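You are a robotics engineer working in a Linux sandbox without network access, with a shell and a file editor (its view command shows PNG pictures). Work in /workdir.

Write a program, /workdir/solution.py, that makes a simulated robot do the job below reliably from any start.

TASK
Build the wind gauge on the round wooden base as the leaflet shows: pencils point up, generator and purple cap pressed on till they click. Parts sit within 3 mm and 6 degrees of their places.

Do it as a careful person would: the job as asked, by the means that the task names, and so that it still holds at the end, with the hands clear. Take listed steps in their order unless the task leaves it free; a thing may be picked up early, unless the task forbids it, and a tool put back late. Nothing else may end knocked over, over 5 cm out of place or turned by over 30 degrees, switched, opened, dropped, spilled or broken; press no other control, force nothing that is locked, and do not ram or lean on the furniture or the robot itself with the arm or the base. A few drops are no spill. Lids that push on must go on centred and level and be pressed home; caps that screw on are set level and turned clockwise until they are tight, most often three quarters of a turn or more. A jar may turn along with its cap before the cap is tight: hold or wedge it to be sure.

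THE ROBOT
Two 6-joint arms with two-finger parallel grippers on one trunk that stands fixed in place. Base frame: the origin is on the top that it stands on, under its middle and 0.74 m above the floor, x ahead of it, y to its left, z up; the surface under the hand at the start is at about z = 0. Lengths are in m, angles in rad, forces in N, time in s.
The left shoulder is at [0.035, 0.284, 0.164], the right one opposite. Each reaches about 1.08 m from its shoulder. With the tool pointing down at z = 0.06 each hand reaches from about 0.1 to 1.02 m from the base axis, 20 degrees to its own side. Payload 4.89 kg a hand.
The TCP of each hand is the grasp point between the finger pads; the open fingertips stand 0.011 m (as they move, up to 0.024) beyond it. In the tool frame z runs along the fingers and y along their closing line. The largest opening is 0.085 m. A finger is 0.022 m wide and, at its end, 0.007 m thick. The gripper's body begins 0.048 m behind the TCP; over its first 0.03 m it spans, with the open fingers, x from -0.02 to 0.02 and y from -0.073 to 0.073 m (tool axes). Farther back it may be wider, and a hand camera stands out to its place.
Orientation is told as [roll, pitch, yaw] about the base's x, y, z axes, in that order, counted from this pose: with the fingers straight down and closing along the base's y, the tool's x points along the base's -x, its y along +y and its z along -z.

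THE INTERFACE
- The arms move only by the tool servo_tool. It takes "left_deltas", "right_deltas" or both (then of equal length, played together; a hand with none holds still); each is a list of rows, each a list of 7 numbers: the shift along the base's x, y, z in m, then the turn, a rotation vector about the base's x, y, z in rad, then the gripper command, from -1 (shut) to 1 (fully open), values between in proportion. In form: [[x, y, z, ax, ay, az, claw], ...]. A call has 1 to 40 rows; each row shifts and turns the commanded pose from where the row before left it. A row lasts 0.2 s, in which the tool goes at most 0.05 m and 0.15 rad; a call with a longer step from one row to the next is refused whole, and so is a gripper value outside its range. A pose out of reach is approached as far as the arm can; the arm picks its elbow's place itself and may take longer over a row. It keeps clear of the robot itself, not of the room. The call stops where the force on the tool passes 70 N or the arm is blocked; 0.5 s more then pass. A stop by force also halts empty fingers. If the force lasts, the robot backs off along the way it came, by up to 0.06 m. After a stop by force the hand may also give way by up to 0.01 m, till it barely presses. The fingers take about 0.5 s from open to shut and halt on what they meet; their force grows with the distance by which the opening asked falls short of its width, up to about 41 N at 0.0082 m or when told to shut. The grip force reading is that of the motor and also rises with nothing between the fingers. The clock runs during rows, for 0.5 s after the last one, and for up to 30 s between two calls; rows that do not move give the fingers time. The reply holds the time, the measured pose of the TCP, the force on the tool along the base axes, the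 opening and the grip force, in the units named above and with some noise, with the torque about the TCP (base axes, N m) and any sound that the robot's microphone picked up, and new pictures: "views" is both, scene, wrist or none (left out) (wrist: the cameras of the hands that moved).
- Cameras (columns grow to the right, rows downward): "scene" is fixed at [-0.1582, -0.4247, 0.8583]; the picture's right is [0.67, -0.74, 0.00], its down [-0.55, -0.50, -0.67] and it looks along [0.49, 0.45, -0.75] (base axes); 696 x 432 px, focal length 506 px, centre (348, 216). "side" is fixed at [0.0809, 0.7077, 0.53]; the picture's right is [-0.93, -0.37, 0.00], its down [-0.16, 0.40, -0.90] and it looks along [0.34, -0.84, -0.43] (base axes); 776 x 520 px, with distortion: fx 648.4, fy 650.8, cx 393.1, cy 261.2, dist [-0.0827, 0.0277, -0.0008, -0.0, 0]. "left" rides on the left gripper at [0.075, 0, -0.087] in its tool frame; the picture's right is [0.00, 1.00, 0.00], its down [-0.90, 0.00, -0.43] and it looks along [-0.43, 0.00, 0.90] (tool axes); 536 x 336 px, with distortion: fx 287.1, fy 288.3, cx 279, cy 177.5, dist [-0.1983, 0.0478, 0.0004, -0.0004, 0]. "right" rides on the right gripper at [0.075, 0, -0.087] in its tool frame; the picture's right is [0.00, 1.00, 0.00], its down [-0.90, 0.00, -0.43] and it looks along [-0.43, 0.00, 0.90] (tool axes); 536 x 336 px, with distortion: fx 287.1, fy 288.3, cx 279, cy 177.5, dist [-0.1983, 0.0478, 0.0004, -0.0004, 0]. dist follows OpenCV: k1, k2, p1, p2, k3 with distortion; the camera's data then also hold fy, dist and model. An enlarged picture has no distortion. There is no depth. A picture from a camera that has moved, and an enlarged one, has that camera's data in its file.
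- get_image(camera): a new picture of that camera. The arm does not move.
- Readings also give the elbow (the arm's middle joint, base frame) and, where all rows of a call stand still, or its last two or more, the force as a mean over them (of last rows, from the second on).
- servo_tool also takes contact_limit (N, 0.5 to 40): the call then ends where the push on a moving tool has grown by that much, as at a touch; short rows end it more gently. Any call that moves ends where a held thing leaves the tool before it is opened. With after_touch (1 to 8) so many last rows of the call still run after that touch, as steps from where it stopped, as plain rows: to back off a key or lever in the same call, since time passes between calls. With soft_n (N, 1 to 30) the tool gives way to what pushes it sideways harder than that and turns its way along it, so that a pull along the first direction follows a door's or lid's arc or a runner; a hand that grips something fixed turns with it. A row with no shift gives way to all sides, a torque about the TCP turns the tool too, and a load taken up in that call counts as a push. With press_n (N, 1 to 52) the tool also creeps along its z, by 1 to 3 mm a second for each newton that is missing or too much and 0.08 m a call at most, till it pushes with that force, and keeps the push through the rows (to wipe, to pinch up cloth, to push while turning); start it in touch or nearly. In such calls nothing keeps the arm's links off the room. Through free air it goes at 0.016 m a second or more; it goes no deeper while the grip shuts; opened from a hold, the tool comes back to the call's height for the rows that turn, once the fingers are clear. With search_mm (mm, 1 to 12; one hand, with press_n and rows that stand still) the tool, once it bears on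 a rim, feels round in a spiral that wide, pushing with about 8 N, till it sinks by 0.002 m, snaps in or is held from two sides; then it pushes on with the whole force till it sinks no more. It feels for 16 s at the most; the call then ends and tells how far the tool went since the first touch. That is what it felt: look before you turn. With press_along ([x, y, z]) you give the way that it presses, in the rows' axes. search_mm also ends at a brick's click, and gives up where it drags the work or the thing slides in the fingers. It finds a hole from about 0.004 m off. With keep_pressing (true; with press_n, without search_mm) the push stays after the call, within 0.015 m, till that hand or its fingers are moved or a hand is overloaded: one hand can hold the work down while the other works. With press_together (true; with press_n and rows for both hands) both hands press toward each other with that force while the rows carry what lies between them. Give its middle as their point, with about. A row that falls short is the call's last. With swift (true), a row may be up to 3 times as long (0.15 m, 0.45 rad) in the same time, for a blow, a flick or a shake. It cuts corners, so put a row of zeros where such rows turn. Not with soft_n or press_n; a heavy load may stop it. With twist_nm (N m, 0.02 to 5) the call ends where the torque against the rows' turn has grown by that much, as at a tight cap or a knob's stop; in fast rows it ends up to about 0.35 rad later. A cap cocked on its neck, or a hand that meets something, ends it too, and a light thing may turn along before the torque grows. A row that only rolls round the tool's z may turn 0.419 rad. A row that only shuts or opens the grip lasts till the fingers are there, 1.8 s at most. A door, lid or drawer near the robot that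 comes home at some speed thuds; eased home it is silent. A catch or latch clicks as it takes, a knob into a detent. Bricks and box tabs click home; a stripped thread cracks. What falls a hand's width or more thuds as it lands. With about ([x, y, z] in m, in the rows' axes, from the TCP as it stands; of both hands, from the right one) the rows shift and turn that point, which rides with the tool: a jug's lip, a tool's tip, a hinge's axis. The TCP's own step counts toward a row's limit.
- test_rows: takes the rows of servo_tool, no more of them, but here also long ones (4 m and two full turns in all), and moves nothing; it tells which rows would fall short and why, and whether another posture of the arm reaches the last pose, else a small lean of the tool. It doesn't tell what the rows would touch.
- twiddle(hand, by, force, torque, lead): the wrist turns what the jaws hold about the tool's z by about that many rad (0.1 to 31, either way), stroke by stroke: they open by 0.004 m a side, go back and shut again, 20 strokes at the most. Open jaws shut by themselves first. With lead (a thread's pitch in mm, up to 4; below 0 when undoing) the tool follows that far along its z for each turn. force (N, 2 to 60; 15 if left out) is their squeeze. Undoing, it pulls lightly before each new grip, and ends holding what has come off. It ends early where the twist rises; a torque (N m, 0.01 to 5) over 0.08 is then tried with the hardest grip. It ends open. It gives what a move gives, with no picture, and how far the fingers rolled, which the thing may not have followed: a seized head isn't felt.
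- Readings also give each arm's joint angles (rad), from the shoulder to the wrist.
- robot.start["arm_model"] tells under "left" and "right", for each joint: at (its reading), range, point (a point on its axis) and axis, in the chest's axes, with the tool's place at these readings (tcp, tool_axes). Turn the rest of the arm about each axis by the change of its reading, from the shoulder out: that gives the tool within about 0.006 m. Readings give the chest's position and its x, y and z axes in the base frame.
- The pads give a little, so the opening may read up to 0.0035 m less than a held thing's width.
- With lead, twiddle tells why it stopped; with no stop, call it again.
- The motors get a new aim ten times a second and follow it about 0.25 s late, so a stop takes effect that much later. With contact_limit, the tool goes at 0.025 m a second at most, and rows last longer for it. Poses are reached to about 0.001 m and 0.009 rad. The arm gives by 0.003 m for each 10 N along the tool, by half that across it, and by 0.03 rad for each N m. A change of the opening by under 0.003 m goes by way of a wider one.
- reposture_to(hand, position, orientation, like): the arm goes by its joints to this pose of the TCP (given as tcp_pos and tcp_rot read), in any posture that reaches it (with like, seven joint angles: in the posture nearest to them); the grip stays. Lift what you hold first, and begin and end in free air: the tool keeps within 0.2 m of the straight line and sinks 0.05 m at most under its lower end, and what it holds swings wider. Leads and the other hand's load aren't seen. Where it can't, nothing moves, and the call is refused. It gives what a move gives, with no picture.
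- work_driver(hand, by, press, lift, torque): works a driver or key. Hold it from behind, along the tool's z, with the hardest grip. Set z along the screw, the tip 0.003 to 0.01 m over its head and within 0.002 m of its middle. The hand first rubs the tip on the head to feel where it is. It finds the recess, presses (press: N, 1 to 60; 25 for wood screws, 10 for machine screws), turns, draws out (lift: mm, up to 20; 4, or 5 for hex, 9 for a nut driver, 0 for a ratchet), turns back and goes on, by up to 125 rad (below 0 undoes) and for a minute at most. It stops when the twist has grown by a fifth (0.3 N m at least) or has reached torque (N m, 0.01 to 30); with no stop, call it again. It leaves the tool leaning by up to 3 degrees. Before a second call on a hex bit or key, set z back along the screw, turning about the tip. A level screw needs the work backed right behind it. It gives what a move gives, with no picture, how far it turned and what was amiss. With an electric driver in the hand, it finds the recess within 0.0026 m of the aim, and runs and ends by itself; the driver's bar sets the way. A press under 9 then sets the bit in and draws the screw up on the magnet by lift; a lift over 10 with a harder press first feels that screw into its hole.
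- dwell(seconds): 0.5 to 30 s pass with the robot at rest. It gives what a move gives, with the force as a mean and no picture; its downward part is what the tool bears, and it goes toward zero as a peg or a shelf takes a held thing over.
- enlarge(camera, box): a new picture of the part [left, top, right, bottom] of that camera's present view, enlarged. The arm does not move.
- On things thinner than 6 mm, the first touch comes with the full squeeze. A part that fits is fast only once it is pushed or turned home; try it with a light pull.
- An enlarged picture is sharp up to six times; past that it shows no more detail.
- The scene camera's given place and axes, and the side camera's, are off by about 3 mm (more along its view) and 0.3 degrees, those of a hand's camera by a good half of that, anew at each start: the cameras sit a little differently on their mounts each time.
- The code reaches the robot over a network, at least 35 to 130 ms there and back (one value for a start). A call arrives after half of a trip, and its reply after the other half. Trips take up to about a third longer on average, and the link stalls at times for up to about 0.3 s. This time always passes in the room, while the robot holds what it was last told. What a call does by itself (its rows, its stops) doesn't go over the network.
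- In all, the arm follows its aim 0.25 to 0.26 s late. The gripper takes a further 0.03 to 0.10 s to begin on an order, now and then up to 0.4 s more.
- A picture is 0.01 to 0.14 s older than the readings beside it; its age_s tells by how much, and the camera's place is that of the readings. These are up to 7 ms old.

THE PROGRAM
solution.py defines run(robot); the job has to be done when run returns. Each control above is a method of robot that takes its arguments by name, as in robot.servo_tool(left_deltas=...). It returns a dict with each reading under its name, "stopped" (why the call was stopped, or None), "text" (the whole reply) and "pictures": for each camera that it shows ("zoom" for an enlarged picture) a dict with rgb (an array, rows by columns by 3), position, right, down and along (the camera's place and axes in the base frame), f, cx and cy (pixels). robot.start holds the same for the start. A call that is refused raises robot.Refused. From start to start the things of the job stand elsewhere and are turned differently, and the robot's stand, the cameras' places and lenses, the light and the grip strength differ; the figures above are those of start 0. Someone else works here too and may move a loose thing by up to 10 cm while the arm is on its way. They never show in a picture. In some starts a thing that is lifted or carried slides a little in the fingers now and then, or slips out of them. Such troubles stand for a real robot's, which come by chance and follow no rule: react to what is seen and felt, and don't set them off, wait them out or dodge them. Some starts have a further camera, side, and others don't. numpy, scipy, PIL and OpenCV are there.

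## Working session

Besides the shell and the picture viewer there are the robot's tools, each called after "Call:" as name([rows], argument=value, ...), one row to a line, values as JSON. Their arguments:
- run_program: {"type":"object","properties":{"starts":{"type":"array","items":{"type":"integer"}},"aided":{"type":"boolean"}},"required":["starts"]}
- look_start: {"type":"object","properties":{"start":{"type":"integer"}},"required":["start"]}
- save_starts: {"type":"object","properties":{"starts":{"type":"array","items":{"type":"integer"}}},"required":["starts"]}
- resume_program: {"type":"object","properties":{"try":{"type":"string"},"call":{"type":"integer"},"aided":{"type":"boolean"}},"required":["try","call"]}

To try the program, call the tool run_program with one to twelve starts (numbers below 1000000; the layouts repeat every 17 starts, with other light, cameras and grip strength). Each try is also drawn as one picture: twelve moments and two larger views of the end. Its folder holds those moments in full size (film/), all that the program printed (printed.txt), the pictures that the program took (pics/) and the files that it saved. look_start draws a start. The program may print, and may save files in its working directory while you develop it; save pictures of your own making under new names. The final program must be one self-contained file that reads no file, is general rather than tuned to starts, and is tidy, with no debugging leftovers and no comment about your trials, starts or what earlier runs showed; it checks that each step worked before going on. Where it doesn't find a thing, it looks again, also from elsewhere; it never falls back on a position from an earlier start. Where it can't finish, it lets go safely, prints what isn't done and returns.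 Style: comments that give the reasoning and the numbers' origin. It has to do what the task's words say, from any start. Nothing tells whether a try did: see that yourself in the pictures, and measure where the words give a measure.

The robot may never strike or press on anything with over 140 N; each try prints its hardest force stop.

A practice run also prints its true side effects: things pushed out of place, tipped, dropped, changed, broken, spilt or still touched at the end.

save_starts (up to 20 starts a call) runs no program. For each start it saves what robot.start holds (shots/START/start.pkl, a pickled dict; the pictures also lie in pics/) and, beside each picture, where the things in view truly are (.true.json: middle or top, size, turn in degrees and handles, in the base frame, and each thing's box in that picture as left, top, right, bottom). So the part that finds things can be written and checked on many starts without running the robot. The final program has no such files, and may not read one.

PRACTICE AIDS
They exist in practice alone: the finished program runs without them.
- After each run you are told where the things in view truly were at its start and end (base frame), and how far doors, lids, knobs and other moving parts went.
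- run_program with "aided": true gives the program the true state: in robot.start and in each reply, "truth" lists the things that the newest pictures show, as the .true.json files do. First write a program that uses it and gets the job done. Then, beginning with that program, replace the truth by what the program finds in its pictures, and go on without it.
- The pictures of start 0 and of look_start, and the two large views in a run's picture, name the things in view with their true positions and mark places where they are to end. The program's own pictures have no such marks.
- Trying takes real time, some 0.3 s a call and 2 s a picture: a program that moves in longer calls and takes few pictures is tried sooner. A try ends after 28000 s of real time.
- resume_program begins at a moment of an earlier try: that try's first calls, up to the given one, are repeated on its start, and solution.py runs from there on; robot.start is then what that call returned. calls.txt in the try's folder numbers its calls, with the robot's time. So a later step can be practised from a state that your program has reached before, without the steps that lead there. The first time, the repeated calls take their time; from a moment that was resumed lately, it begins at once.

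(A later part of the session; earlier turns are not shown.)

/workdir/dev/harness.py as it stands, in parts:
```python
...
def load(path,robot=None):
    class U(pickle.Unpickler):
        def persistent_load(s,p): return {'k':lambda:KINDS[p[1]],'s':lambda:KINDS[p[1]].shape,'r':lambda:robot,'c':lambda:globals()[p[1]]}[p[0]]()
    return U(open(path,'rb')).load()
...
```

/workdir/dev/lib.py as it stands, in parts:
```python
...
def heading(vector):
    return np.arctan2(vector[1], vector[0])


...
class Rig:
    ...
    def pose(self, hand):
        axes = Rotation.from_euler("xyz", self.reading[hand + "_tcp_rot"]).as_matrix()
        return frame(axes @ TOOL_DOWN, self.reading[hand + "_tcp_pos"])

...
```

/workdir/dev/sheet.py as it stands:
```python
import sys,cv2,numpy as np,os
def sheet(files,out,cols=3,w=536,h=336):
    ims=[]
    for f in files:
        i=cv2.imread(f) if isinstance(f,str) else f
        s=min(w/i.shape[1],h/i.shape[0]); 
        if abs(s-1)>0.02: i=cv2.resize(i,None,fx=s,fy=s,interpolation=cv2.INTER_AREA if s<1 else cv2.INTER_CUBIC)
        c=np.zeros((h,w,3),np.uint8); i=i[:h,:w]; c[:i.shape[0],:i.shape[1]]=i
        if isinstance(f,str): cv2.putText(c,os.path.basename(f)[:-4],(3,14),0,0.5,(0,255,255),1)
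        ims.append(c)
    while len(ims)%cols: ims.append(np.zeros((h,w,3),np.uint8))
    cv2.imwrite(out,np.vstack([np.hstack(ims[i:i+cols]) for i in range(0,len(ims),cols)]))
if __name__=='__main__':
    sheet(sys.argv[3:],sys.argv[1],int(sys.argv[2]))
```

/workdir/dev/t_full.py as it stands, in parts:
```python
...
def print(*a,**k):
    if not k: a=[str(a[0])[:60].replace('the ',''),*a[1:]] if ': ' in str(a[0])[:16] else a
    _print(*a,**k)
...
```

```bash
cd /workdir; ls runs/033_start104 runs/033_start104/film | head -40; ls runs/033_start104/pics | tail -6; tail -12 runs/033_start104/calls.txt | cut -c1-220; grep -ci "snap\|click" runs/033_start*/calls.txt
```

```text
runs/033_start104:
calls.txt
film
film.png
pics
printed.txt
solution.py

runs/033_start104/film:
00_0s.png
01_50s.png
02_121s.png
03_184s.png
04_266s.png
05_372s.png
06_569s.png
07_787s.png
08_979s.png
09_1150s.png
10_1420s.png
11_1610s.png
827_zoom.json
827_zoom.png
839_zoom.json
839_zoom.png
840_zoom.json
840_zoom.png
772 1588.6 s servo_tool
773 1590.4 s servo_tool
774 1592.2 s servo_tool
775 1593.9 s servo_tool
776 1595.5 s servo_tool
777 1597.9 s servo_tool
778 1599.3 s servo_tool
779 1600.4 s dwell
780 1600.4 s enlarge
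781 1600.5 s enlarge
782 1604.9 s servo_tool
783 1609.8 s servo_tool
runs/033_start102/calls.txt:0
runs/033_start103/calls.txt:0
runs/033_start104/calls.txt:0
runs/033_start105/calls.txt:0
runs/033_start106/calls.txt:0
runs/033_start107/calls.txt:0
runs/033_start108/calls.txt:0
runs/033_start109/calls.txt:0
runs/033_start110/calls.txt:0
runs/033_start111/calls.txt:0
runs/033_start112/calls.txt:0
runs/033_start113/calls.txt:0
```

```bash
cd /workdir && cat > /tmp/m.py <<'E'
import glob,cv2,numpy as np,os,sys
tiles=[]
for d in sorted(glob.glob(sys.argv[1])):
    fs=sorted(glob.glob(d+'/pics/*_zoom.png'),key=lambda f:int(os.path.basename(f).split('_')[0]))[-2:]
    for f in fs:
        im=cv2.resize(cv2.imread(f),(320,200),interpolation=cv2.INTER_AREA)
        cv2.putText(im,d.split('start')[-1],(4,18),0,0.6,(0,255,255),2); tiles.append(im)
while len(tiles)%4: tiles.append(np.zeros_like(tiles[0]))
cv2.imwrite('/tmp/o.png',np.vstack([np.hstack(tiles[i:i+4]) for i in range(0,len(tiles),4)]))
E
python /tmp/m.py 'runs/033_start*'
```

```text
(no output)
```

View /tmp/o.png

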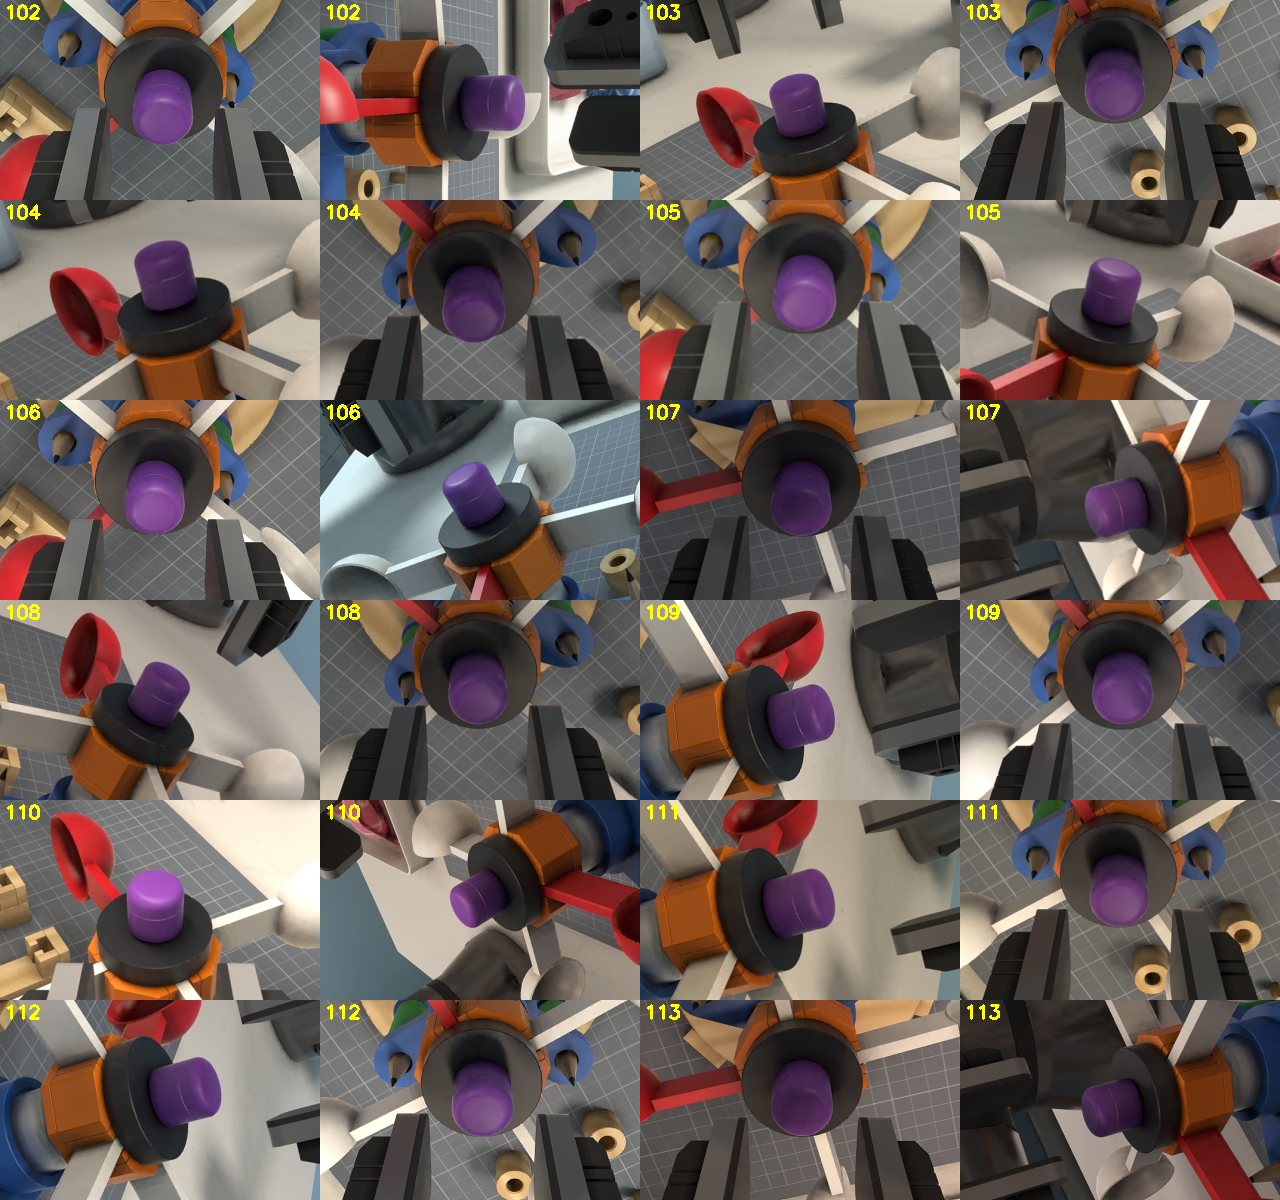

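```bash
cd /workdir && cat > dev/e_yaw.py <<'E'
from ld import *
import re
for d in sorted(glob.glob('/workdir/runs/032_start*')+glob.glob('/workdir/runs/031_start*')):
    out=[]
    for f in sorted(glob.glob(d+'/ck_*.pkl'),key=lambda f:int(f.split('_')[-1][:-4]))[-8:]:
        b,_=load(f); hub=b.steps[8]
        if hub.part:
            base=b.steps[0].carrier.part
            y=(np.degrees(heading(hub.part.pose[:3,0])-heading(base.pose[:3,0]))+45)%90-45
            out.append(f'{y:5.1f}')
    print(d[-12:],' '.join(out))
E
timeout 500 dev/py dev/e_yaw.py
```

```text
/031_start68   0.5   1.0   0.3  -1.4  -4.2  -4.2  -4.2
/031_start70   1.2   1.1   2.1   3.9   5.0   5.0   5.0
/031_start71  -0.3   2.2   3.0   4.3   3.1   3.1   3.1
/031_start73  -0.4   1.3   0.3  -0.2   0.5   0.5   0.5
/031_start75  -0.5  -1.7  -1.1   0.5   0.3   0.3   0.3
/031_start76   0.3   1.1   2.6   3.1   2.8   2.8   2.8
/031_start77   0.5   1.2   1.4   2.1   2.7   2.7   2.7
/031_start78   0.2  -0.3  -0.3   0.3   0.8   0.8   0.8
/031_start80  -0.6   0.3   0.8   0.6   2.1   2.1   2.1
/031_start82  -0.8  -0.9  -1.9  -2.2  -1.4  -1.4  -1.4
/031_start83   0.3  -0.2  -0.5  -1.4  -1.4
/031_start84   0.9   0.9   2.0   1.1   2.4   2.4   2.4
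032_start100  -0.6   0.9   2.3   1.7   0.9   1.0   0.8
032_start101   0.2   1.1   1.9   1.2   1.5   1.9   1.4
/032_start85  -0.4  -0.6  -0.2  -0.5  -1.5  -0.7  -0.5
/032_start86  -0.2  -0.7  -0.6  -2.1  -1.8  -2.3  -1.6
/032_start87   0.1  -0.2   1.3   0.4   1.1   1.4   1.0
/032_start89  -1.2  -1.2  -1.1  -2.5  -4.5  -7.6  -7.2
/032_start91  -1.0  -0.8  -0.2  -0.2  -0.1  -0.3  -0.6
/032_start93  -0.2  -2.2  -2.3  -1.3  -0.7  -1.3  -0.3
/032_start94   0.0   1.3  -1.0  -1.0  -0.8  -0.6  -0.9
/032_start95   0.7  -0.1  -0.5  -1.2  -0.1  -0.3  -1.5
/032_start96   0.2   0.3   0.3   0.3   0.9   1.1   0.5
/032_start98  -1.4  -1.0  -0.7  -0.1   2.3   2.1   1.3
```

```bash
cd /workdir && md5sum solution.py && cmp solution.py runs/033_start104/solution.py
```

```text
255bfa085e1648a41df016a8ba0dd994  solution.py
```

Call:
run_program(starts=[114,115,116,117,118,119,120,121,122,123,124,125])

```text
start 114: the program ran to its end; ended at 1681 s after 806 calls; force stops 0; side effects: none; picture: runs/034_start114/film.png
truly, at the start (base frame, m): half pencil middle [0.27, 0.07, 0.056], turned -90.0 degrees; spacer sleeve middle [0.206, 0.008, 0.032], turned -7.0 degrees; half pencil middle [0.325, 0.07, 0.056], turned -70.0 degrees; spacer sleeve middle [0.418, 0.017, 0.032], turned 162.0 degrees; half pencil middle [0.38, 0.07, 0.056], turned -50.0 degrees; spacer sleeve middle [0.22, -0.124, 0.032], turned 69.0 degrees; tower deck middle [0.334, 0.213, 0.022], turned -90.0 degrees; rotor hub middle [0.228, -0.244, 0.021], turned 170.0 degrees; wind scoop middle [0.19, -0.289, 0.011], turned 139.0 degrees; wind scoop middle [0.405, -0.168, 0.019], turned -121.0 degrees; wind scoop middle [0.295, -0.166, 0.019], turned 19.0 degrees; wind scoop middle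 [0.145, -0.198, 0.007], turned -113.0 degrees; locking disc middle [0.22, -0.038, 0.016], turned 54.0 degrees; small generator middle [0.157, -0.15, 0.031], turned 87.0 degrees; spindle cap middle [0.46, -0.14, 0.02], turned 147.0 degrees; wind gauge leaflet middle [0.608, 0.029, 0.133], turned -94.0 degrees
truly, at the end (base frame, m): half pencil middle [0.318, -0.077, 0.068], turned -123.0 degrees; spacer sleeve middle [0.318, -0.014, 0.064], turned -10.0 degrees; half pencil middle [0.318, -0.014, 0.068], turned -81.0 degrees; spacer sleeve middle [0.372, -0.045, 0.064], turned 156.0 degrees; half pencil middle [0.372, -0.045, 0.068], turned -58.0 degrees; spacer sleeve middle [0.318, -0.077, 0.064], turned 88.0 degrees; tower deck middle [0.346, -0.046, 0.094], turned -90.0 degrees; rotor hub middle [0.337, -0.046, 0.128], turned -91.0 degrees; wind scoop middle [0.331, -0.089, 0.128], turned -91.0 degrees; wind scoop middle [0.343, -0.002, 0.128], turned 89.0 degrees; wind scoop middle [0.38, -0.052, 0.128], turned -1.0 degrees; wind scoop middle [0.293, -0.04, 0.128], turned 179.0 degrees; locking disc middle [0.337, -0.046, 0.141], turned -66.0 degrees; small generator middle [0.337, -0.046, 0.123], turned 107.0 degrees; spindle cap middle [0.337, -0.046, 0.153], turned 135.0 degrees; safety goggles middle [0.61, 0.575, 0.037], turned -70.0 degrees
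deck: the deck is not where it was seen
The wind gauge is built.

start 115: the program ran to its end; ended at 1550 s after 762 calls; force stops 0; side effects: none; picture: runs/034_start115/film.png
truly, at the start (base frame, m): half pencil middle [0.27, 0.27, 0.056], turned -90.0 degrees; spacer sleeve middle [0.369, 0.312, 0.032], turned -52.0 degrees; half pencil middle [0.325, 0.27, 0.056], turned -70.0 degrees; spacer sleeve middle [0.21, 0.319, 0.032], turned -89.0 degrees; half pencil middle [0.38, 0.27, 0.056], turned -50.0 degrees; spacer sleeve middle [0.429, 0.348, 0.032], turned -173.0 degrees; tower deck middle [0.334, 0.413, 0.022], turned -90.0 degrees; rotor hub middle [0.275, 0.034, 0.021], turned -75.0 degrees; wind scoop middle [0.413, 0.276, 0.019], turned -90.0 degrees; wind scoop middle [0.173, 0.111, 0.007], turned -99.0 degrees; wind scoop middle [0.239, -0.223, 0.009], turned 71.0 degrees; wind scoop middle [0.422, -0.022, 0.019], turned -110.0 degrees; locking disc middle [0.186, 0.008, 0.011], turned -111.0 degrees; small generator middle [0.441, -0.117, 0.043], turned 136.0 degrees; spindle cap middle [0.428, 0.111, 0.02], turned 62.0 degrees; tower base middle [0.335, 0.155, 0.028], turned -90.0 degrees
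truly, at the end (base frame, m): half pencil middle [0.318, 0.125, 0.068], turned -102.0 degrees; spacer sleeve middle [0.372, 0.156, 0.064], turned -57.0 degrees; half pencil middle [0.318, 0.187, 0.068], turned -71.0 degrees; spacer sleeve middle [0.317, 0.187, 0.064], turned -37.0 degrees; half pencil middle [0.372, 0.156, 0.068], turned -58.0 degrees; spacer sleeve middle [0.318, 0.124, 0.064], turned 152.0 degrees; tower deck middle [0.345, 0.157, 0.094], turned -89.0 degrees; rotor hub middle [0.337, 0.157, 0.128], turned -90.0 degrees; wind scoop middle [0.332, 0.113, 0.128], turned -90.0 degrees; wind scoop middle [0.38, 0.152, 0.128], turned 0.0 degrees; wind scoop middle [0.293, 0.161, 0.128], turned -180.0 degrees; wind scoop middle [0.341, 0.2, 0.128], turned 90.0 degrees; locking disc middle [0.337, 0.157, 0.141], turned 84.0 degrees; small generator middle [0.336, 0.157, 0.123], turned 167.0 degrees; spindle cap middle [0.336, 0.157, 0.153], turned 141.0 degrees; orange t-shirt middle [0.359, -0.441, 0.039], its own corners (two of the hem, then the upper outer ends) [[0.419, -0.417, 0.005], [0.368, -0.464, 0.005], [0.251, -0.431, 0.005], [0.334, -0.402, 0.005]], the middle of its top edge [0.343, -0.419, 0.08], 17% lying open
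The wind gauge is built.

start 116: the program ran to its end; ended at 1777 s after 868 calls; force stops 0; side effects: none; picture: runs/034_start116/film.png
truly, at the start (base frame, m): half pencil middle [0.27, 0.22, 0.056], turned -90.0 degrees; spacer sleeve middle [0.178, 0.148, 0.02], turned -112.0 degrees; half pencil middle [0.325, 0.22, 0.056], turned -70.0 degrees; spacer sleeve middle [0.16, 0.192, 0.02], turned 163.0 degrees; half pencil middle [0.38, 0.22, 0.056], turned -50.0 degrees; spacer sleeve middle [0.262, 0.264, 0.032], turned -28.0 degrees; tower deck middle [0.334, 0.363, 0.022], turned -90.0 degrees; rotor hub middle [0.243, -0.11, 0.021], turned 85.0 degrees; wind scoop middle [0.163, 0.04, 0.007], turned 34.0 degrees; wind scoop middle [0.357, 0.028, 0.019], turned 174.0 degrees; wind scoop middle [0.161, -0.054, 0.007], turned -147.0 degrees; wind scoop middle [0.411, -0.157, 0.019], turned -47.0 degrees; locking disc middle [0.44, -0.032, 0.016], turned -6.0 degrees; small generator middle [0.438, 0.134, 0.043], turned 140.0 degrees; spindle cap middle [0.377, -0.019, 0.02], turned 78.0 degrees; wind gauge leaflet middle [0.613, 0.051, 0.133], turned -87.0 degrees
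truly, at the end (base frame, m): half pencil middle [0.318, 0.075, 0.068], turned -106.0 degrees; spacer sleeve middle [0.319, 0.137, 0.064], turned -96.0 degrees; half pencil middle [0.319, 0.138, 0.068], turned -62.0 degrees; spacer sleeve middle [0.318, 0.075, 0.064], turned 138.0 degrees; half pencil middle [0.373, 0.106, 0.068], turned -68.0 degrees; spacer sleeve middle [0.373, 0.106, 0.064], turned -34.0 degrees; tower deck middle [0.333, 0.115, 0.094], turned 29.0 degrees; rotor hub middle [0.337, 0.107, 0.128], turned 91.0 degrees; wind scoop middle [0.333, 0.064, 0.128], turned -89.0 degrees; wind scoop middle [0.381, 0.103, 0.128], turned 1.0 degrees; wind scoop middle [0.341, 0.151, 0.128], turned 91.0 degrees; wind scoop middle [0.294, 0.111, 0.128], turned -179.0 degrees; locking disc middle [0.337, 0.107, 0.141], turned 15.0 degrees; small generator middle [0.337, 0.107, 0.123], turned 85.0 degrees; spindle cap middle [0.337, 0.107, 0.153], turned -25.0 degrees; orange t-shirt middle [0.359, -0.491, 0.039], its own corners (two of the hem, then the upper outer ends) [[0.419, -0.467, 0.005], [0.368, -0.514, 0.005], [0.251, -0.481, 0.005], [0.334, -0.452, 0.005]], the middle of its top edge [0.343, -0.469, 0.08], 17% lying open
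sleeve 2: the sleeve slipped out of the right hand
deck: the deck does not go in
generator: the generator slipped out of the right hand
The wind gauge is built.

start 117: the program ran to its end; ended at 1724 s after 810 calls; force stops 0; side effects: none; picture: runs/034_start117/film.png
truly, at the start (base frame, m): half pencil middle [0.27, 0.07, 0.056], turned -90.0 degrees; spacer sleeve middle [0.424, 0.131, 0.032], turned -138.0 degrees; half pencil middle [0.325, 0.07, 0.056], turned -70.0 degrees; spacer sleeve middle [0.227, 0.09, 0.032], turned 81.0 degrees; half pencil middle [0.38, 0.07, 0.056], turned -50.0 degrees; spacer sleeve middle [0.428, -0.111, 0.032], turned -13.0 degrees; tower deck middle [0.334, 0.213, 0.022], turned -90.0 degrees; rotor hub middle [0.185, -0.377, 0.017], turned -17.0 degrees; wind scoop middle [0.401, -0.196, 0.019], turned -22.0 degrees; wind scoop middle [0.183, -0.234, 0.008], turned -93.0 degrees; wind scoop middle [0.273, -0.274, 0.019], turned -101.0 degrees; wind scoop middle [0.506, -0.331, 0.007], turned 60.0 degrees; locking disc middle [0.21, -0.072, 0.016], turned -63.0 degrees; small generator middle [0.439, 0.078, 0.043], turned -44.0 degrees; spindle cap middle [0.416, -0.233, 0.02], turned -19.0 degrees; wind gauge leaflet middle [0.614, -0.051, 0.133], turned -87.0 degrees
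truly, at the end (base frame, m): half pencil middle [0.319, -0.077, 0.068], turned -122.0 degrees; spacer sleeve middle [0.318, -0.077, 0.064], turned -154.0 degrees; half pencil middle [0.318, -0.014, 0.068], turned -70.0 degrees; spacer sleeve middle [0.318, -0.014, 0.064], turned 67.0 degrees; half pencil middle [0.373, -0.045, 0.068], turned -77.0 degrees; spacer sleeve middle [0.373, -0.045, 0.064], turned -13.0 degrees; tower deck middle [0.346, -0.045, 0.094], turned -90.0 degrees; rotor hub middle [0.337, -0.045, 0.128], turned 1.0 degrees; wind scoop middle [0.333, -0.089, 0.128], turned -89.0 degrees; wind scoop middle [0.342, -0.002, 0.128], turned 91.0 degrees; wind scoop middle [0.381, -0.049, 0.128], turned 1.0 degrees; wind scoop middle [0.294, -0.041, 0.128], turned -179.0 degrees; locking disc middle [0.337, -0.045, 0.141], turned -2.0 degrees; small generator middle [0.337, -0.045, 0.123], turned -69.0 degrees; spindle cap middle [0.337, -0.045, 0.153], turned 0.0 degrees; safety goggles middle [0.61, 0.575, 0.037], turned -70.0 degrees
deck: the deck has been moved
The wind gauge is built.

start 118: the program ran to its end; ended at 1525 s after 754 calls; force stops 0; side effects: none; picture: runs/034_start118/film.png
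truly, at the start (base frame, m): half pencil middle [0.27, 0.17, 0.056], turned -90.0 degrees; spacer sleeve middle [0.293, 0.141, 0.032], turned 21.0 degrees; half pencil middle [0.325, 0.17, 0.056], turned -70.0 degrees; spacer sleeve middle [0.24, 0.001, 0.032], turned 137.0 degrees; half pencil middle [0.38, 0.17, 0.056], turned -50.0 degrees; spacer sleeve middle [0.434, -0.111, 0.032], turned 101.0 degrees; tower deck middle [0.187, 0.219, 0.02], turned -178.0 degrees; rotor hub middle [0.179, -0.001, 0.015], turned 6.0 degrees; wind scoop middle [0.407, -0.069, 0.019], turned -29.0 degrees; wind scoop middle [0.281, -0.138, 0.019], turned -36.0 degrees; wind scoop middle [0.44, -0.193, 0.019], turned 95.0 degrees; wind scoop middle [0.173, -0.082, 0.007], turned 62.0 degrees; locking disc middle [0.231, -0.182, 0.016], turned -135.0 degrees; small generator middle [0.14, -0.13, 0.012], turned 93.0 degrees; spindle cap middle [0.302, -0.233, 0.02], turned 160.0 degrees; wind gauge leaflet middle [0.617, 0.006, 0.133], turned -91.0 degrees
truly, at the end (base frame, m): half pencil middle [0.318, 0.025, 0.068], turned -107.0 degrees; spacer sleeve middle [0.372, 0.056, 0.064], turned -13.0 degrees; half pencil middle [0.318, 0.087, 0.068], turned -86.0 degrees; spacer sleeve middle [0.318, 0.087, 0.064], turned 133.0 degrees; half pencil middle [0.372, 0.056, 0.068], turned -45.0 degrees; spacer sleeve middle [0.318, 0.024, 0.064], turned 103.0 degrees; tower deck middle [0.332, 0.048, 0.094], turned 150.0 degrees; rotor hub middle [0.337, 0.056, 0.128], turned -91.0 degrees; wind scoop middle [0.331, 0.013, 0.128], turned -91.0 degrees; wind scoop middle [0.38, 0.051, 0.128], turned -1.0 degrees; wind scoop middle [0.293, 0.062, 0.128], turned 179.0 degrees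; wind scoop middle [0.342, 0.1, 0.128], turned 89.0 degrees; locking disc middle [0.336, 0.056, 0.141], turned -151.0 degrees; small generator middle [0.337, 0.056, 0.123], turned -34.0 degrees; spindle cap middle [0.337, 0.056, 0.153], turned 162.0 degrees; calculator middle [0.62, -0.575, 0.01], turned -102.0 degrees
The wind gauge is built.

start 119: the program ran to its end; ended at 1607 s after 797 calls; force stops 0; side effects: none; picture: runs/034_start119/film.png
truly, at the start (base frame, m): half pencil middle [0.27, 0.07, 0.056], turned -90.0 degrees; spacer sleeve middle [0.205, 0.123, 0.032], turned 16.0 degrees; half pencil middle [0.325, 0.07, 0.056], turned -70.0 degrees; spacer sleeve middle [0.408, 0.084, 0.032], turned -20.0 degrees; half pencil middle [0.38, 0.07, 0.056], turned -50.0 degrees; spacer sleeve middle [0.427, -0.027, 0.032], turned -112.0 degrees; tower deck middle [0.206, -0.015, 0.022], turned 102.0 degrees; rotor hub middle [0.442, -0.253, 0.021], turned 98.0 degrees; wind scoop middle [0.241, -0.291, 0.019], turned -40.0 degrees; wind scoop middle [0.213, -0.121, 0.016], turned 4.0 degrees; wind scoop middle [0.152, -0.294, 0.007], turned 1.0 degrees; wind scoop middle [0.458, -0.156, 0.019], turned 87.0 degrees; locking disc middle [0.12, -0.213, 0.004], turned -59.0 degrees; small generator middle [0.301, -0.173, 0.043], turned -163.0 degrees; spindle cap middle [0.314, -0.27, 0.02], turned 68.0 degrees; wind gauge leaflet middle [0.605, -0.09, 0.133], turned -92.0 degrees
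truly, at the end (base frame, m): half pencil middle [0.318, -0.076, 0.068], turned -111.0 degrees; spacer sleeve middle [0.317, -0.076, 0.064], turned -20.0 degrees; half pencil middle [0.318, -0.014, 0.068], turned -54.0 degrees; spacer sleeve middle [0.317, -0.013, 0.064], turned -21.0 degrees; half pencil middle [0.372, -0.046, 0.068], turned -64.0 degrees; spacer sleeve middle [0.373, -0.046, 0.064], turned -126.0 degrees; tower deck middle [0.331, -0.053, 0.094], turned 150.0 degrees; rotor hub middle [0.336, -0.046, 0.128], turned 88.0 degrees; wind scoop middle [0.329, -0.089, 0.128], turned -92.0 degrees; wind scoop middle [0.379, -0.052, 0.128], turned -2.0 degrees; wind scoop middle [0.292, -0.039, 0.128], turned 178.0 degrees; wind scoop middle [0.342, -0.002, 0.128], turned 88.0 degrees; locking disc middle [0.336, -0.046, 0.141], turned -112.0 degrees; small generator middle [0.336, -0.046, 0.123], turned 173.0 degrees; spindle cap middle [0.336, -0.046, 0.153], turned 23.0 degrees; safety goggles middle [0.61, 0.575, 0.037], turned -70.0 degrees
scoop 2: the fingers did not close on the scoop as planned
The wind gauge is built.

start 120: the program ran to its end; ended at 1539 s after 771 calls; force stops 0; side effects: none; picture: runs/034_start120/film.png
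truly, at the start (base frame, m): half pencil middle [0.27, 0.32, 0.056], turned -90.0 degrees; spacer sleeve middle [0.215, 0.077, 0.032], turned -85.0 degrees; half pencil middle [0.325, 0.32, 0.056], turned -70.0 degrees; spacer sleeve middle [0.229, 0.362, 0.032], turned 175.0 degrees; half pencil middle [0.38, 0.32, 0.056], turned -50.0 degrees; spacer sleeve middle [0.157, 0.315, 0.02], turned 13.0 degrees; tower deck middle [0.334, 0.463, 0.022], turned -90.0 degrees; rotor hub middle [0.164, 0.081, 0.009], turned -95.0 degrees; wind scoop middle [0.436, -0.01, 0.019], turned 151.0 degrees; wind scoop middle [0.447, 0.078, 0.02], turned 99.0 degrees; wind scoop middle [0.169, -0.069, 0.007], turned 75.0 degrees; wind scoop middle [0.351, -0.03, 0.023], turned -85.0 degrees; locking disc middle [0.228, -0.044, 0.016], turned 21.0 degrees; small generator middle [0.438, -0.072, 0.043], turned 69.0 degrees; spindle cap middle [0.173, 0.207, 0.008], turned 157.0 degrees; wind gauge leaflet middle [0.612, 0.198, 0.133], turned -89.0 degrees
truly, at the end (base frame, m): half pencil middle [0.318, 0.175, 0.068], turned -101.0 degrees; spacer sleeve middle [0.373, 0.206, 0.064], turned -87.0 degrees; half pencil middle [0.319, 0.237, 0.068], turned -59.0 degrees; spacer sleeve middle [0.319, 0.237, 0.064], turned 172.0 degrees; half pencil middle [0.373, 0.206, 0.068], turned -43.0 degrees; spacer sleeve middle [0.318, 0.175, 0.064], turned -47.0 degrees; tower deck middle [0.346, 0.207, 0.094], turned -91.0 degrees; rotor hub middle [0.337, 0.207, 0.128], turned -2.0 degrees; wind scoop middle [0.331, 0.164, 0.128], turned -92.0 degrees; wind scoop middle [0.381, 0.201, 0.128], turned -2.0 degrees; wind scoop middle [0.294, 0.214, 0.128], turned 178.0 degrees; wind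 scoop middle [0.344, 0.251, 0.128], turned 88.0 degrees; locking disc middle [0.337, 0.207, 0.141], turned -2.0 degrees; small generator middle [0.337, 0.207, 0.123], turned 100.0 degrees; spindle cap middle [0.337, 0.207, 0.153], turned -152.0 degrees; tower base middle [0.336, 0.206, 0.028], turned -91.0 degrees
The wind gauge is built.

start 121: the program ran to its end; ended at 1663 s after 844 calls; force stops 0; side effects: none; picture: runs/034_start121/film.png
truly, at the start (base frame, m): half pencil middle [0.27, 0.27, 0.056], turned -90.0 degrees; spacer sleeve middle [0.422, 0.341, 0.032], turned -92.0 degrees; half pencil middle [0.325, 0.27, 0.056], turned -70.0 degrees; spacer sleeve middle [0.231, 0.137, 0.032], turned 128.0 degrees; half pencil middle [0.38, 0.27, 0.056], turned -50.0 degrees; spacer sleeve middle [0.295, 0.436, 0.032], turned -9.0 degrees; tower deck middle [0.154, 0.281, 0.014], turned 134.0 degrees; rotor hub middle [0.47, -0.117, 0.021], turned -157.0 degrees; wind scoop middle [0.412, 0.076, 0.019], turned 154.0 degrees; wind scoop middle [0.19, 0.038, 0.015], turned -9.0 degrees; wind scoop middle [0.181, -0.056, 0.011], turned 141.0 degrees; wind scoop middle [0.273, -0.054, 0.019], turned 141.0 degrees; locking disc middle [0.157, -0.187, 0.004], turned -139.0 degrees; small generator middle [0.174, 0.145, 0.031], turned -168.0 degrees; spindle cap middle [0.437, 0.016, 0.02], turned 145.0 degrees; tower base middle [0.335, 0.155, 0.028], turned -90.0 degrees
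truly, at the end (base frame, m): half pencil middle [0.317, 0.125, 0.068], turned -92.0 degrees; spacer sleeve middle [0.319, 0.188, 0.064], turned 159.0 degrees; half pencil middle [0.318, 0.188, 0.068], turned -93.0 degrees; spacer sleeve middle [0.372, 0.156, 0.064], turned 109.0 degrees; half pencil middle [0.372, 0.156, 0.068], turned -68.0 degrees; spacer sleeve middle [0.317, 0.125, 0.064], turned -57.0 degrees; tower deck middle [0.346, 0.156, 0.094], turned -90.0 degrees; rotor hub middle [0.337, 0.156, 0.128], turned 178.0 degrees; wind scoop middle [0.331, 0.113, 0.128], turned -92.0 degrees; wind scoop middle [0.38, 0.15, 0.128], turned -2.0 degrees; wind scoop middle [0.293, 0.163, 0.128], turned 178.0 degrees; wind scoop middle [0.343, 0.2, 0.128], turned 88.0 degrees; locking disc middle [0.337, 0.156, 0.141], turned -122.0 degrees; small generator middle [0.337, 0.156, 0.123], turned -122.0 degrees; spindle cap middle [0.337, 0.156, 0.153], turned 173.0 degrees; orange t-shirt middle [0.359, -0.441, 0.039], its own corners (two of the hem, then the upper outer ends) [[0.419, -0.417, 0.005], [0.368, -0.464, 0.005], [0.251, -0.431, 0.005], [0.334, -0.402, 0.005]], the middle of its top edge [0.343, -0.419, 0.08], 17% lying open
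sleeve 2: the sleeve slipped out of the right hand
deck: the deck slipped out of the right hand
scoop 4: the scoop has been moved
scoop 4: the scoop is not where it was seen
The wind gauge is built.

start 122: the program ran to its end; ended at 1632 s after 806 calls; force stops 0; side effects: none; picture: runs/034_start122/film.png
truly, at the start (base frame, m): half pencil middle [0.27, 0.07, 0.056], turned -90.0 degrees; spacer sleeve middle [0.431, -0.06, 0.032], turned 160.0 degrees; half pencil middle [0.325, 0.07, 0.056], turned -70.0 degrees; spacer sleeve middle [0.422, -0.159, 0.032], turned 46.0 degrees; half pencil middle [0.38, 0.07, 0.056], turned -50.0 degrees; spacer sleeve middle [0.276, 0.2, 0.032], turned 1.0 degrees; tower deck middle [0.334, 0.213, 0.022], turned -90.0 degrees; rotor hub middle [0.185, -0.186, 0.016], turned 96.0 degrees; wind scoop middle [0.458, 0.105, 0.019], turned 99.0 degrees; wind scoop middle [0.2, -0.105, 0.015], turned 10.0 degrees; wind scoop middle [0.31, -0.2, 0.019], turned 50.0 degrees; wind scoop middle [0.25, -0.26, 0.019], turned -157.0 degrees; locking disc middle [0.177, -0.301, 0.004], turned -176.0 degrees; small generator middle [0.448, -0.198, 0.043], turned 165.0 degrees; spindle cap middle [0.312, -0.283, 0.02], turned -85.0 degrees; wind gauge leaflet middle [0.588, 0.008, 0.133], turned -92.0 degrees
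truly, at the end (base frame, m): half pencil middle [0.318, -0.076, 0.068], turned -119.0 degrees; spacer sleeve middle [0.373, -0.045, 0.064], turned 151.0 degrees; half pencil middle [0.318, -0.014, 0.068], turned -69.0 degrees; spacer sleeve middle [0.318, -0.013, 0.064], turned 47.0 degrees; half pencil middle [0.373, -0.045, 0.068], turned -62.0 degrees; spacer sleeve middle [0.318, -0.077, 0.064], turned -32.0 degrees; tower deck middle [0.346, -0.045, 0.094], turned -90.0 degrees; rotor hub middle [0.337, -0.045, 0.128], turned 89.0 degrees; wind scoop middle [0.332, -0.088, 0.128], turned -90.0 degrees; wind scoop middle [0.342, -0.001, 0.128], turned 90.0 degrees; wind scoop middle [0.38, -0.05, 0.128], turned -1.0 degrees; wind scoop middle [0.293, -0.039, 0.128], turned 179.0 degrees; locking disc middle [0.337, -0.045, 0.141], turned 121.0 degrees; small generator middle [0.337, -0.045, 0.123], turned -177.0 degrees; spindle cap middle [0.337, -0.045, 0.153], turned -127.0 degrees; safety goggles middle [0.61, 0.575, 0.037], turned -70.0 degrees
scoop 4: the scoop slipped out of the left hand
The wind gauge is built.

start 123: the program ran to its end; ended at 1679 s after 806 calls; force stops 0; side effects: none; picture: runs/034_start123/film.png
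truly, at the start (base frame, m): half pencil middle [0.27, 0.07, 0.056], turned -90.0 degrees; spacer sleeve middle [0.197, 0.115, 0.032], turned 10.0 degrees; half pencil middle [0.325, 0.07, 0.056], turned -70.0 degrees; spacer sleeve middle [0.439, -0.101, 0.032], turned -134.0 degrees; half pencil middle [0.38, 0.07, 0.056], turned -50.0 degrees; spacer sleeve middle [0.391, 0.307, 0.007], turned -178.0 degrees; tower deck middle [0.16, 0.014, 0.015], turned 24.0 degrees; rotor hub middle [0.185, -0.198, 0.016], turned -162.0 degrees; wind scoop middle [0.156, -0.112, 0.007], turned 30.0 degrees; wind scoop middle [0.452, 0.101, 0.019], turned 117.0 degrees; wind scoop middle [0.402, -0.213, 0.019], turned -174.0 degrees; wind scoop middle [0.17, -0.266, 0.007], turned -97.0 degrees; locking disc middle [0.295, -0.138, 0.016], turned -83.0 degrees; small generator middle [0.46, -0.3, 0.043], turned 56.0 degrees; spindle cap middle [0.235, -0.296, 0.02], turned -119.0 degrees; wind gauge leaflet middle [0.599, -0.041, 0.133], turned -94.0 degrees
truly, at the end (base frame, m): half pencil middle [0.318, -0.076, 0.068], turned -137.0 degrees; spacer sleeve middle [0.319, -0.013, 0.064], turned -5.0 degrees; half pencil middle [0.319, -0.013, 0.068], turned -78.0 degrees; spacer sleeve middle [0.372, -0.046, 0.064], turned -136.0 degrees; half pencil middle [0.372, -0.046, 0.068], turned -64.0 degrees; spacer sleeve middle [0.318, -0.076, 0.064], turned -44.0 degrees; tower deck middle [0.345, -0.046, 0.094], turned -93.0 degrees; rotor hub middle [0.337, -0.045, 0.128], turned -180.0 degrees; wind scoop middle [0.332, -0.089, 0.128], turned -90.0 degrees; wind scoop middle [0.341, -0.002, 0.128], turned 90.0 degrees; wind scoop middle [0.38, -0.05, 0.128], turned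 0.0 degrees; wind scoop middle [0.293, -0.041, 0.128], turned -180.0 degrees; locking disc middle [0.336, -0.045, 0.141], turned -18.0 degrees; small generator middle [0.336, -0.045, 0.123], turned 99.0 degrees; spindle cap middle [0.336, -0.045, 0.153], turned -102.0 degrees; safety goggles middle [0.61, 0.575, 0.037], turned -70.0 degrees
scoop 4: the fingers did not close on the scoop as planned
scoop 4: the scoop had to be moved to get a grip on it
The wind gauge is built.

start 124: the program ran to its end; ended at 1789 s after 848 calls; force stops 0; side effects: none; picture: runs/034_start124/film.png
truly, at the start (base frame, m): half pencil middle [0.27, 0.32, 0.056], turned -90.0 degrees; spacer sleeve middle [0.393, 0.486, 0.032], turned 80.0 degrees; half pencil middle [0.325, 0.32, 0.056], turned -70.0 degrees; spacer sleeve middle [0.302, 0.349, 0.032], turned -48.0 degrees; half pencil middle [0.38, 0.32, 0.056], turned -50.0 degrees; spacer sleeve middle [0.458, 0.122, 0.032], turned -33.0 degrees; tower deck middle [0.334, 0.463, 0.022], turned -90.0 degrees; rotor hub middle [0.303, 0.088, 0.021], turned -59.0 degrees; wind scoop middle [0.385, 0.094, 0.02], turned -106.0 degrees; wind scoop middle [0.413, 0.024, 0.019], turned 179.0 degrees; wind scoop middle [0.193, 0.279, 0.015], turned 62.0 degrees; wind scoop middle [0.355, -0.042, 0.022], turned -173.0 degrees; locking disc middle [0.159, 0.023, 0.004], turned -129.0 degrees; small generator middle [0.211, -0.036, 0.043], turned -179.0 degrees; spindle cap middle [0.419, -0.089, 0.02], turned 159.0 degrees; tower base middle [0.335, 0.205, 0.028], turned -90.0 degrees
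truly, at the end (base frame, m): half pencil middle [0.319, 0.174, 0.068], turned -91.0 degrees; spacer sleeve middle [0.318, 0.175, 0.064], turned 35.0 degrees; half pencil middle [0.319, 0.237, 0.068], turned -90.0 degrees; spacer sleeve middle [0.318, 0.237, 0.064], turned -66.0 degrees; half pencil middle [0.373, 0.206, 0.068], turned -32.0 degrees; spacer sleeve middle [0.373, 0.206, 0.064], turned -17.0 degrees; tower deck middle [0.333, 0.198, 0.094], turned 150.0 degrees; rotor hub middle [0.337, 0.206, 0.128], turned -1.0 degrees; wind scoop middle [0.332, 0.162, 0.128], turned -91.0 degrees; wind scoop middle [0.343, 0.249, 0.128], turned 89.0 degrees; wind scoop middle [0.381, 0.2, 0.128], turned -1.0 degrees; wind scoop middle [0.294, 0.211, 0.128], turned 179.0 degrees; locking disc middle [0.337, 0.206, 0.141], turned 159.0 degrees; small generator middle [0.337, 0.205, 0.123], turned -138.0 degrees; spindle cap middle [0.337, 0.205, 0.153], turned -174.0 degrees; tower base middle [0.336, 0.205, 0.028], turned -90.0 degrees
scoop 4: the scoop had to be moved to get a grip on it
scoop 4: the scoop had to be moved to get a grip on it
scoop 4: the scoop had to be moved to get a grip on it
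scoop 4: the scoop had to be moved to get a grip on it
scoop 4: the fingers did not close on the scoop as planned
The wind gauge is built.

start 125: the program ran to its end; ended at 1987 s after 929 calls; force stops 0; side effects: none; picture: runs/034_start125/film.png
truly, at the start (base frame, m): half pencil middle [0.27, 0.27, 0.056], turned -90.0 degrees; spacer sleeve middle [0.459, 0.197, 0.032], turned 14.0 degrees; half pencil middle [0.325, 0.27, 0.056], turned -70.0 degrees; spacer sleeve middle [0.219, 0.321, 0.032], turned -117.0 degrees; half pencil middle [0.38, 0.27, 0.056], turned -50.0 degrees; spacer sleeve middle [0.174, 0.303, 0.02], turned -66.0 degrees; tower deck middle [0.334, 0.413, 0.022], turned -90.0 degrees; rotor hub middle [0.239, 0.121, 0.021], turned 77.0 degrees; wind scoop middle [0.438, 0.054, 0.019], turned 129.0 degrees; wind scoop middle [0.332, 0.028, 0.022], turned 165.0 degrees; wind scoop middle [0.284, -0.078, 0.019], turned 139.0 degrees; wind scoop middle [0.474, -0.114, 0.012], turned -37.0 degrees; locking disc middle [0.186, 0.031, 0.012], turned 26.0 degrees; small generator middle [0.233, 0.188, 0.043], turned -48.0 degrees; spindle cap middle [0.177, -0.02, 0.008], turned 14.0 degrees; blue wiping cloth middle [0.295, 0.8, 0.023], its own corners [[0.339, 0.783, 0.005], [0.283, 0.709, 0.006], [0.28, 0.838, 0.035], [0.353, 0.886, 0.017]], 24% lying open
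truly, at the end (base frame, m): half pencil middle [0.317, 0.125, 0.068], turned -97.0 degrees; spacer sleeve middle [0.372, 0.156, 0.064], turned 6.0 degrees; half pencil middle [0.318, 0.187, 0.068], turned -94.0 degrees; spacer sleeve middle [0.317, 0.186, 0.064], turned 153.0 degrees; half pencil middle [0.372, 0.156, 0.068], turned -63.0 degrees; spacer sleeve middle [0.317, 0.124, 0.064], turned -143.0 degrees; tower deck middle [0.346, 0.156, 0.094], turned -90.0 degrees; rotor hub middle [0.337, 0.156, 0.128], turned 89.0 degrees; wind scoop middle [0.331, 0.113, 0.128], turned -91.0 degrees; wind scoop middle [0.293, 0.162, 0.128], turned 179.0 degrees; wind scoop middle [0.38, 0.15, 0.128], turned -1.0 degrees; wind scoop middle [0.343, 0.199, 0.128], turned 89.0 degrees; locking disc middle [0.337, 0.156, 0.141], turned -100.0 degrees; spindle cap middle [0.337, 0.156, 0.153], turned 150.0 degrees; orange t-shirt middle [0.359, -0.441, 0.039], its own corners (two of the hem, then the upper outer ends) [[0.419, -0.417, 0.005], [0.368, -0.464, 0.005], [0.251, -0.431, 0.005], [0.334, -0.402, 0.005]], the middle of its top edge [0.343, -0.419, 0.08], 17% lying open; shirt tub middle [0.34, -0.455, 0.035], turned 0.0 degrees
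scoop 3: the scoop is not where it was seen
scoop 3: the scoop is not where it was seen
scoop 3: the scoop slipped out of the right hand
scoop 3: the right arm fell short of its goal: stopped in row 11 (left hand): the held thing left the tool; the commanded pose is now the measured one
scoop 3: the scoop slipped out of the left hand
scoop 4: the scoop had to be moved to get a grip on it
cap: the cap is not where it was seen
The wind gauge is built.
```

```bash
cd /workdir; python /tmp/m.py 'runs/034_start*'; for k in "slipped out" "did not close" "met something" "does not go in" "has been moved\|not where it was seen" "had to be moved" "Not done"; do echo "$k: $(cat runs/03[34]_start*/printed.txt | grep -c "$k") events in $(grep -l "$k" runs/03[34]_start*/printed.txt | wc -l) tries"; done; md5sum solution.py runs/034_start125/solution.py
```

```text
slipped out: 7 events in 4 tries
did not close: 7 events in 7 tries
met something: 1 events in 1 tries
does not go in: 2 events in 2 tries
has been moved\|not where it was seen: 12 events in 7 tries
had to be moved: 11 events in 7 tries
Not done: 0 events in 0 tries
255bfa085e1648a41df016a8ba0dd994  solution.py
255bfa085e1648a41df016a8ba0dd994  runs/034_start125/solution.py
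```

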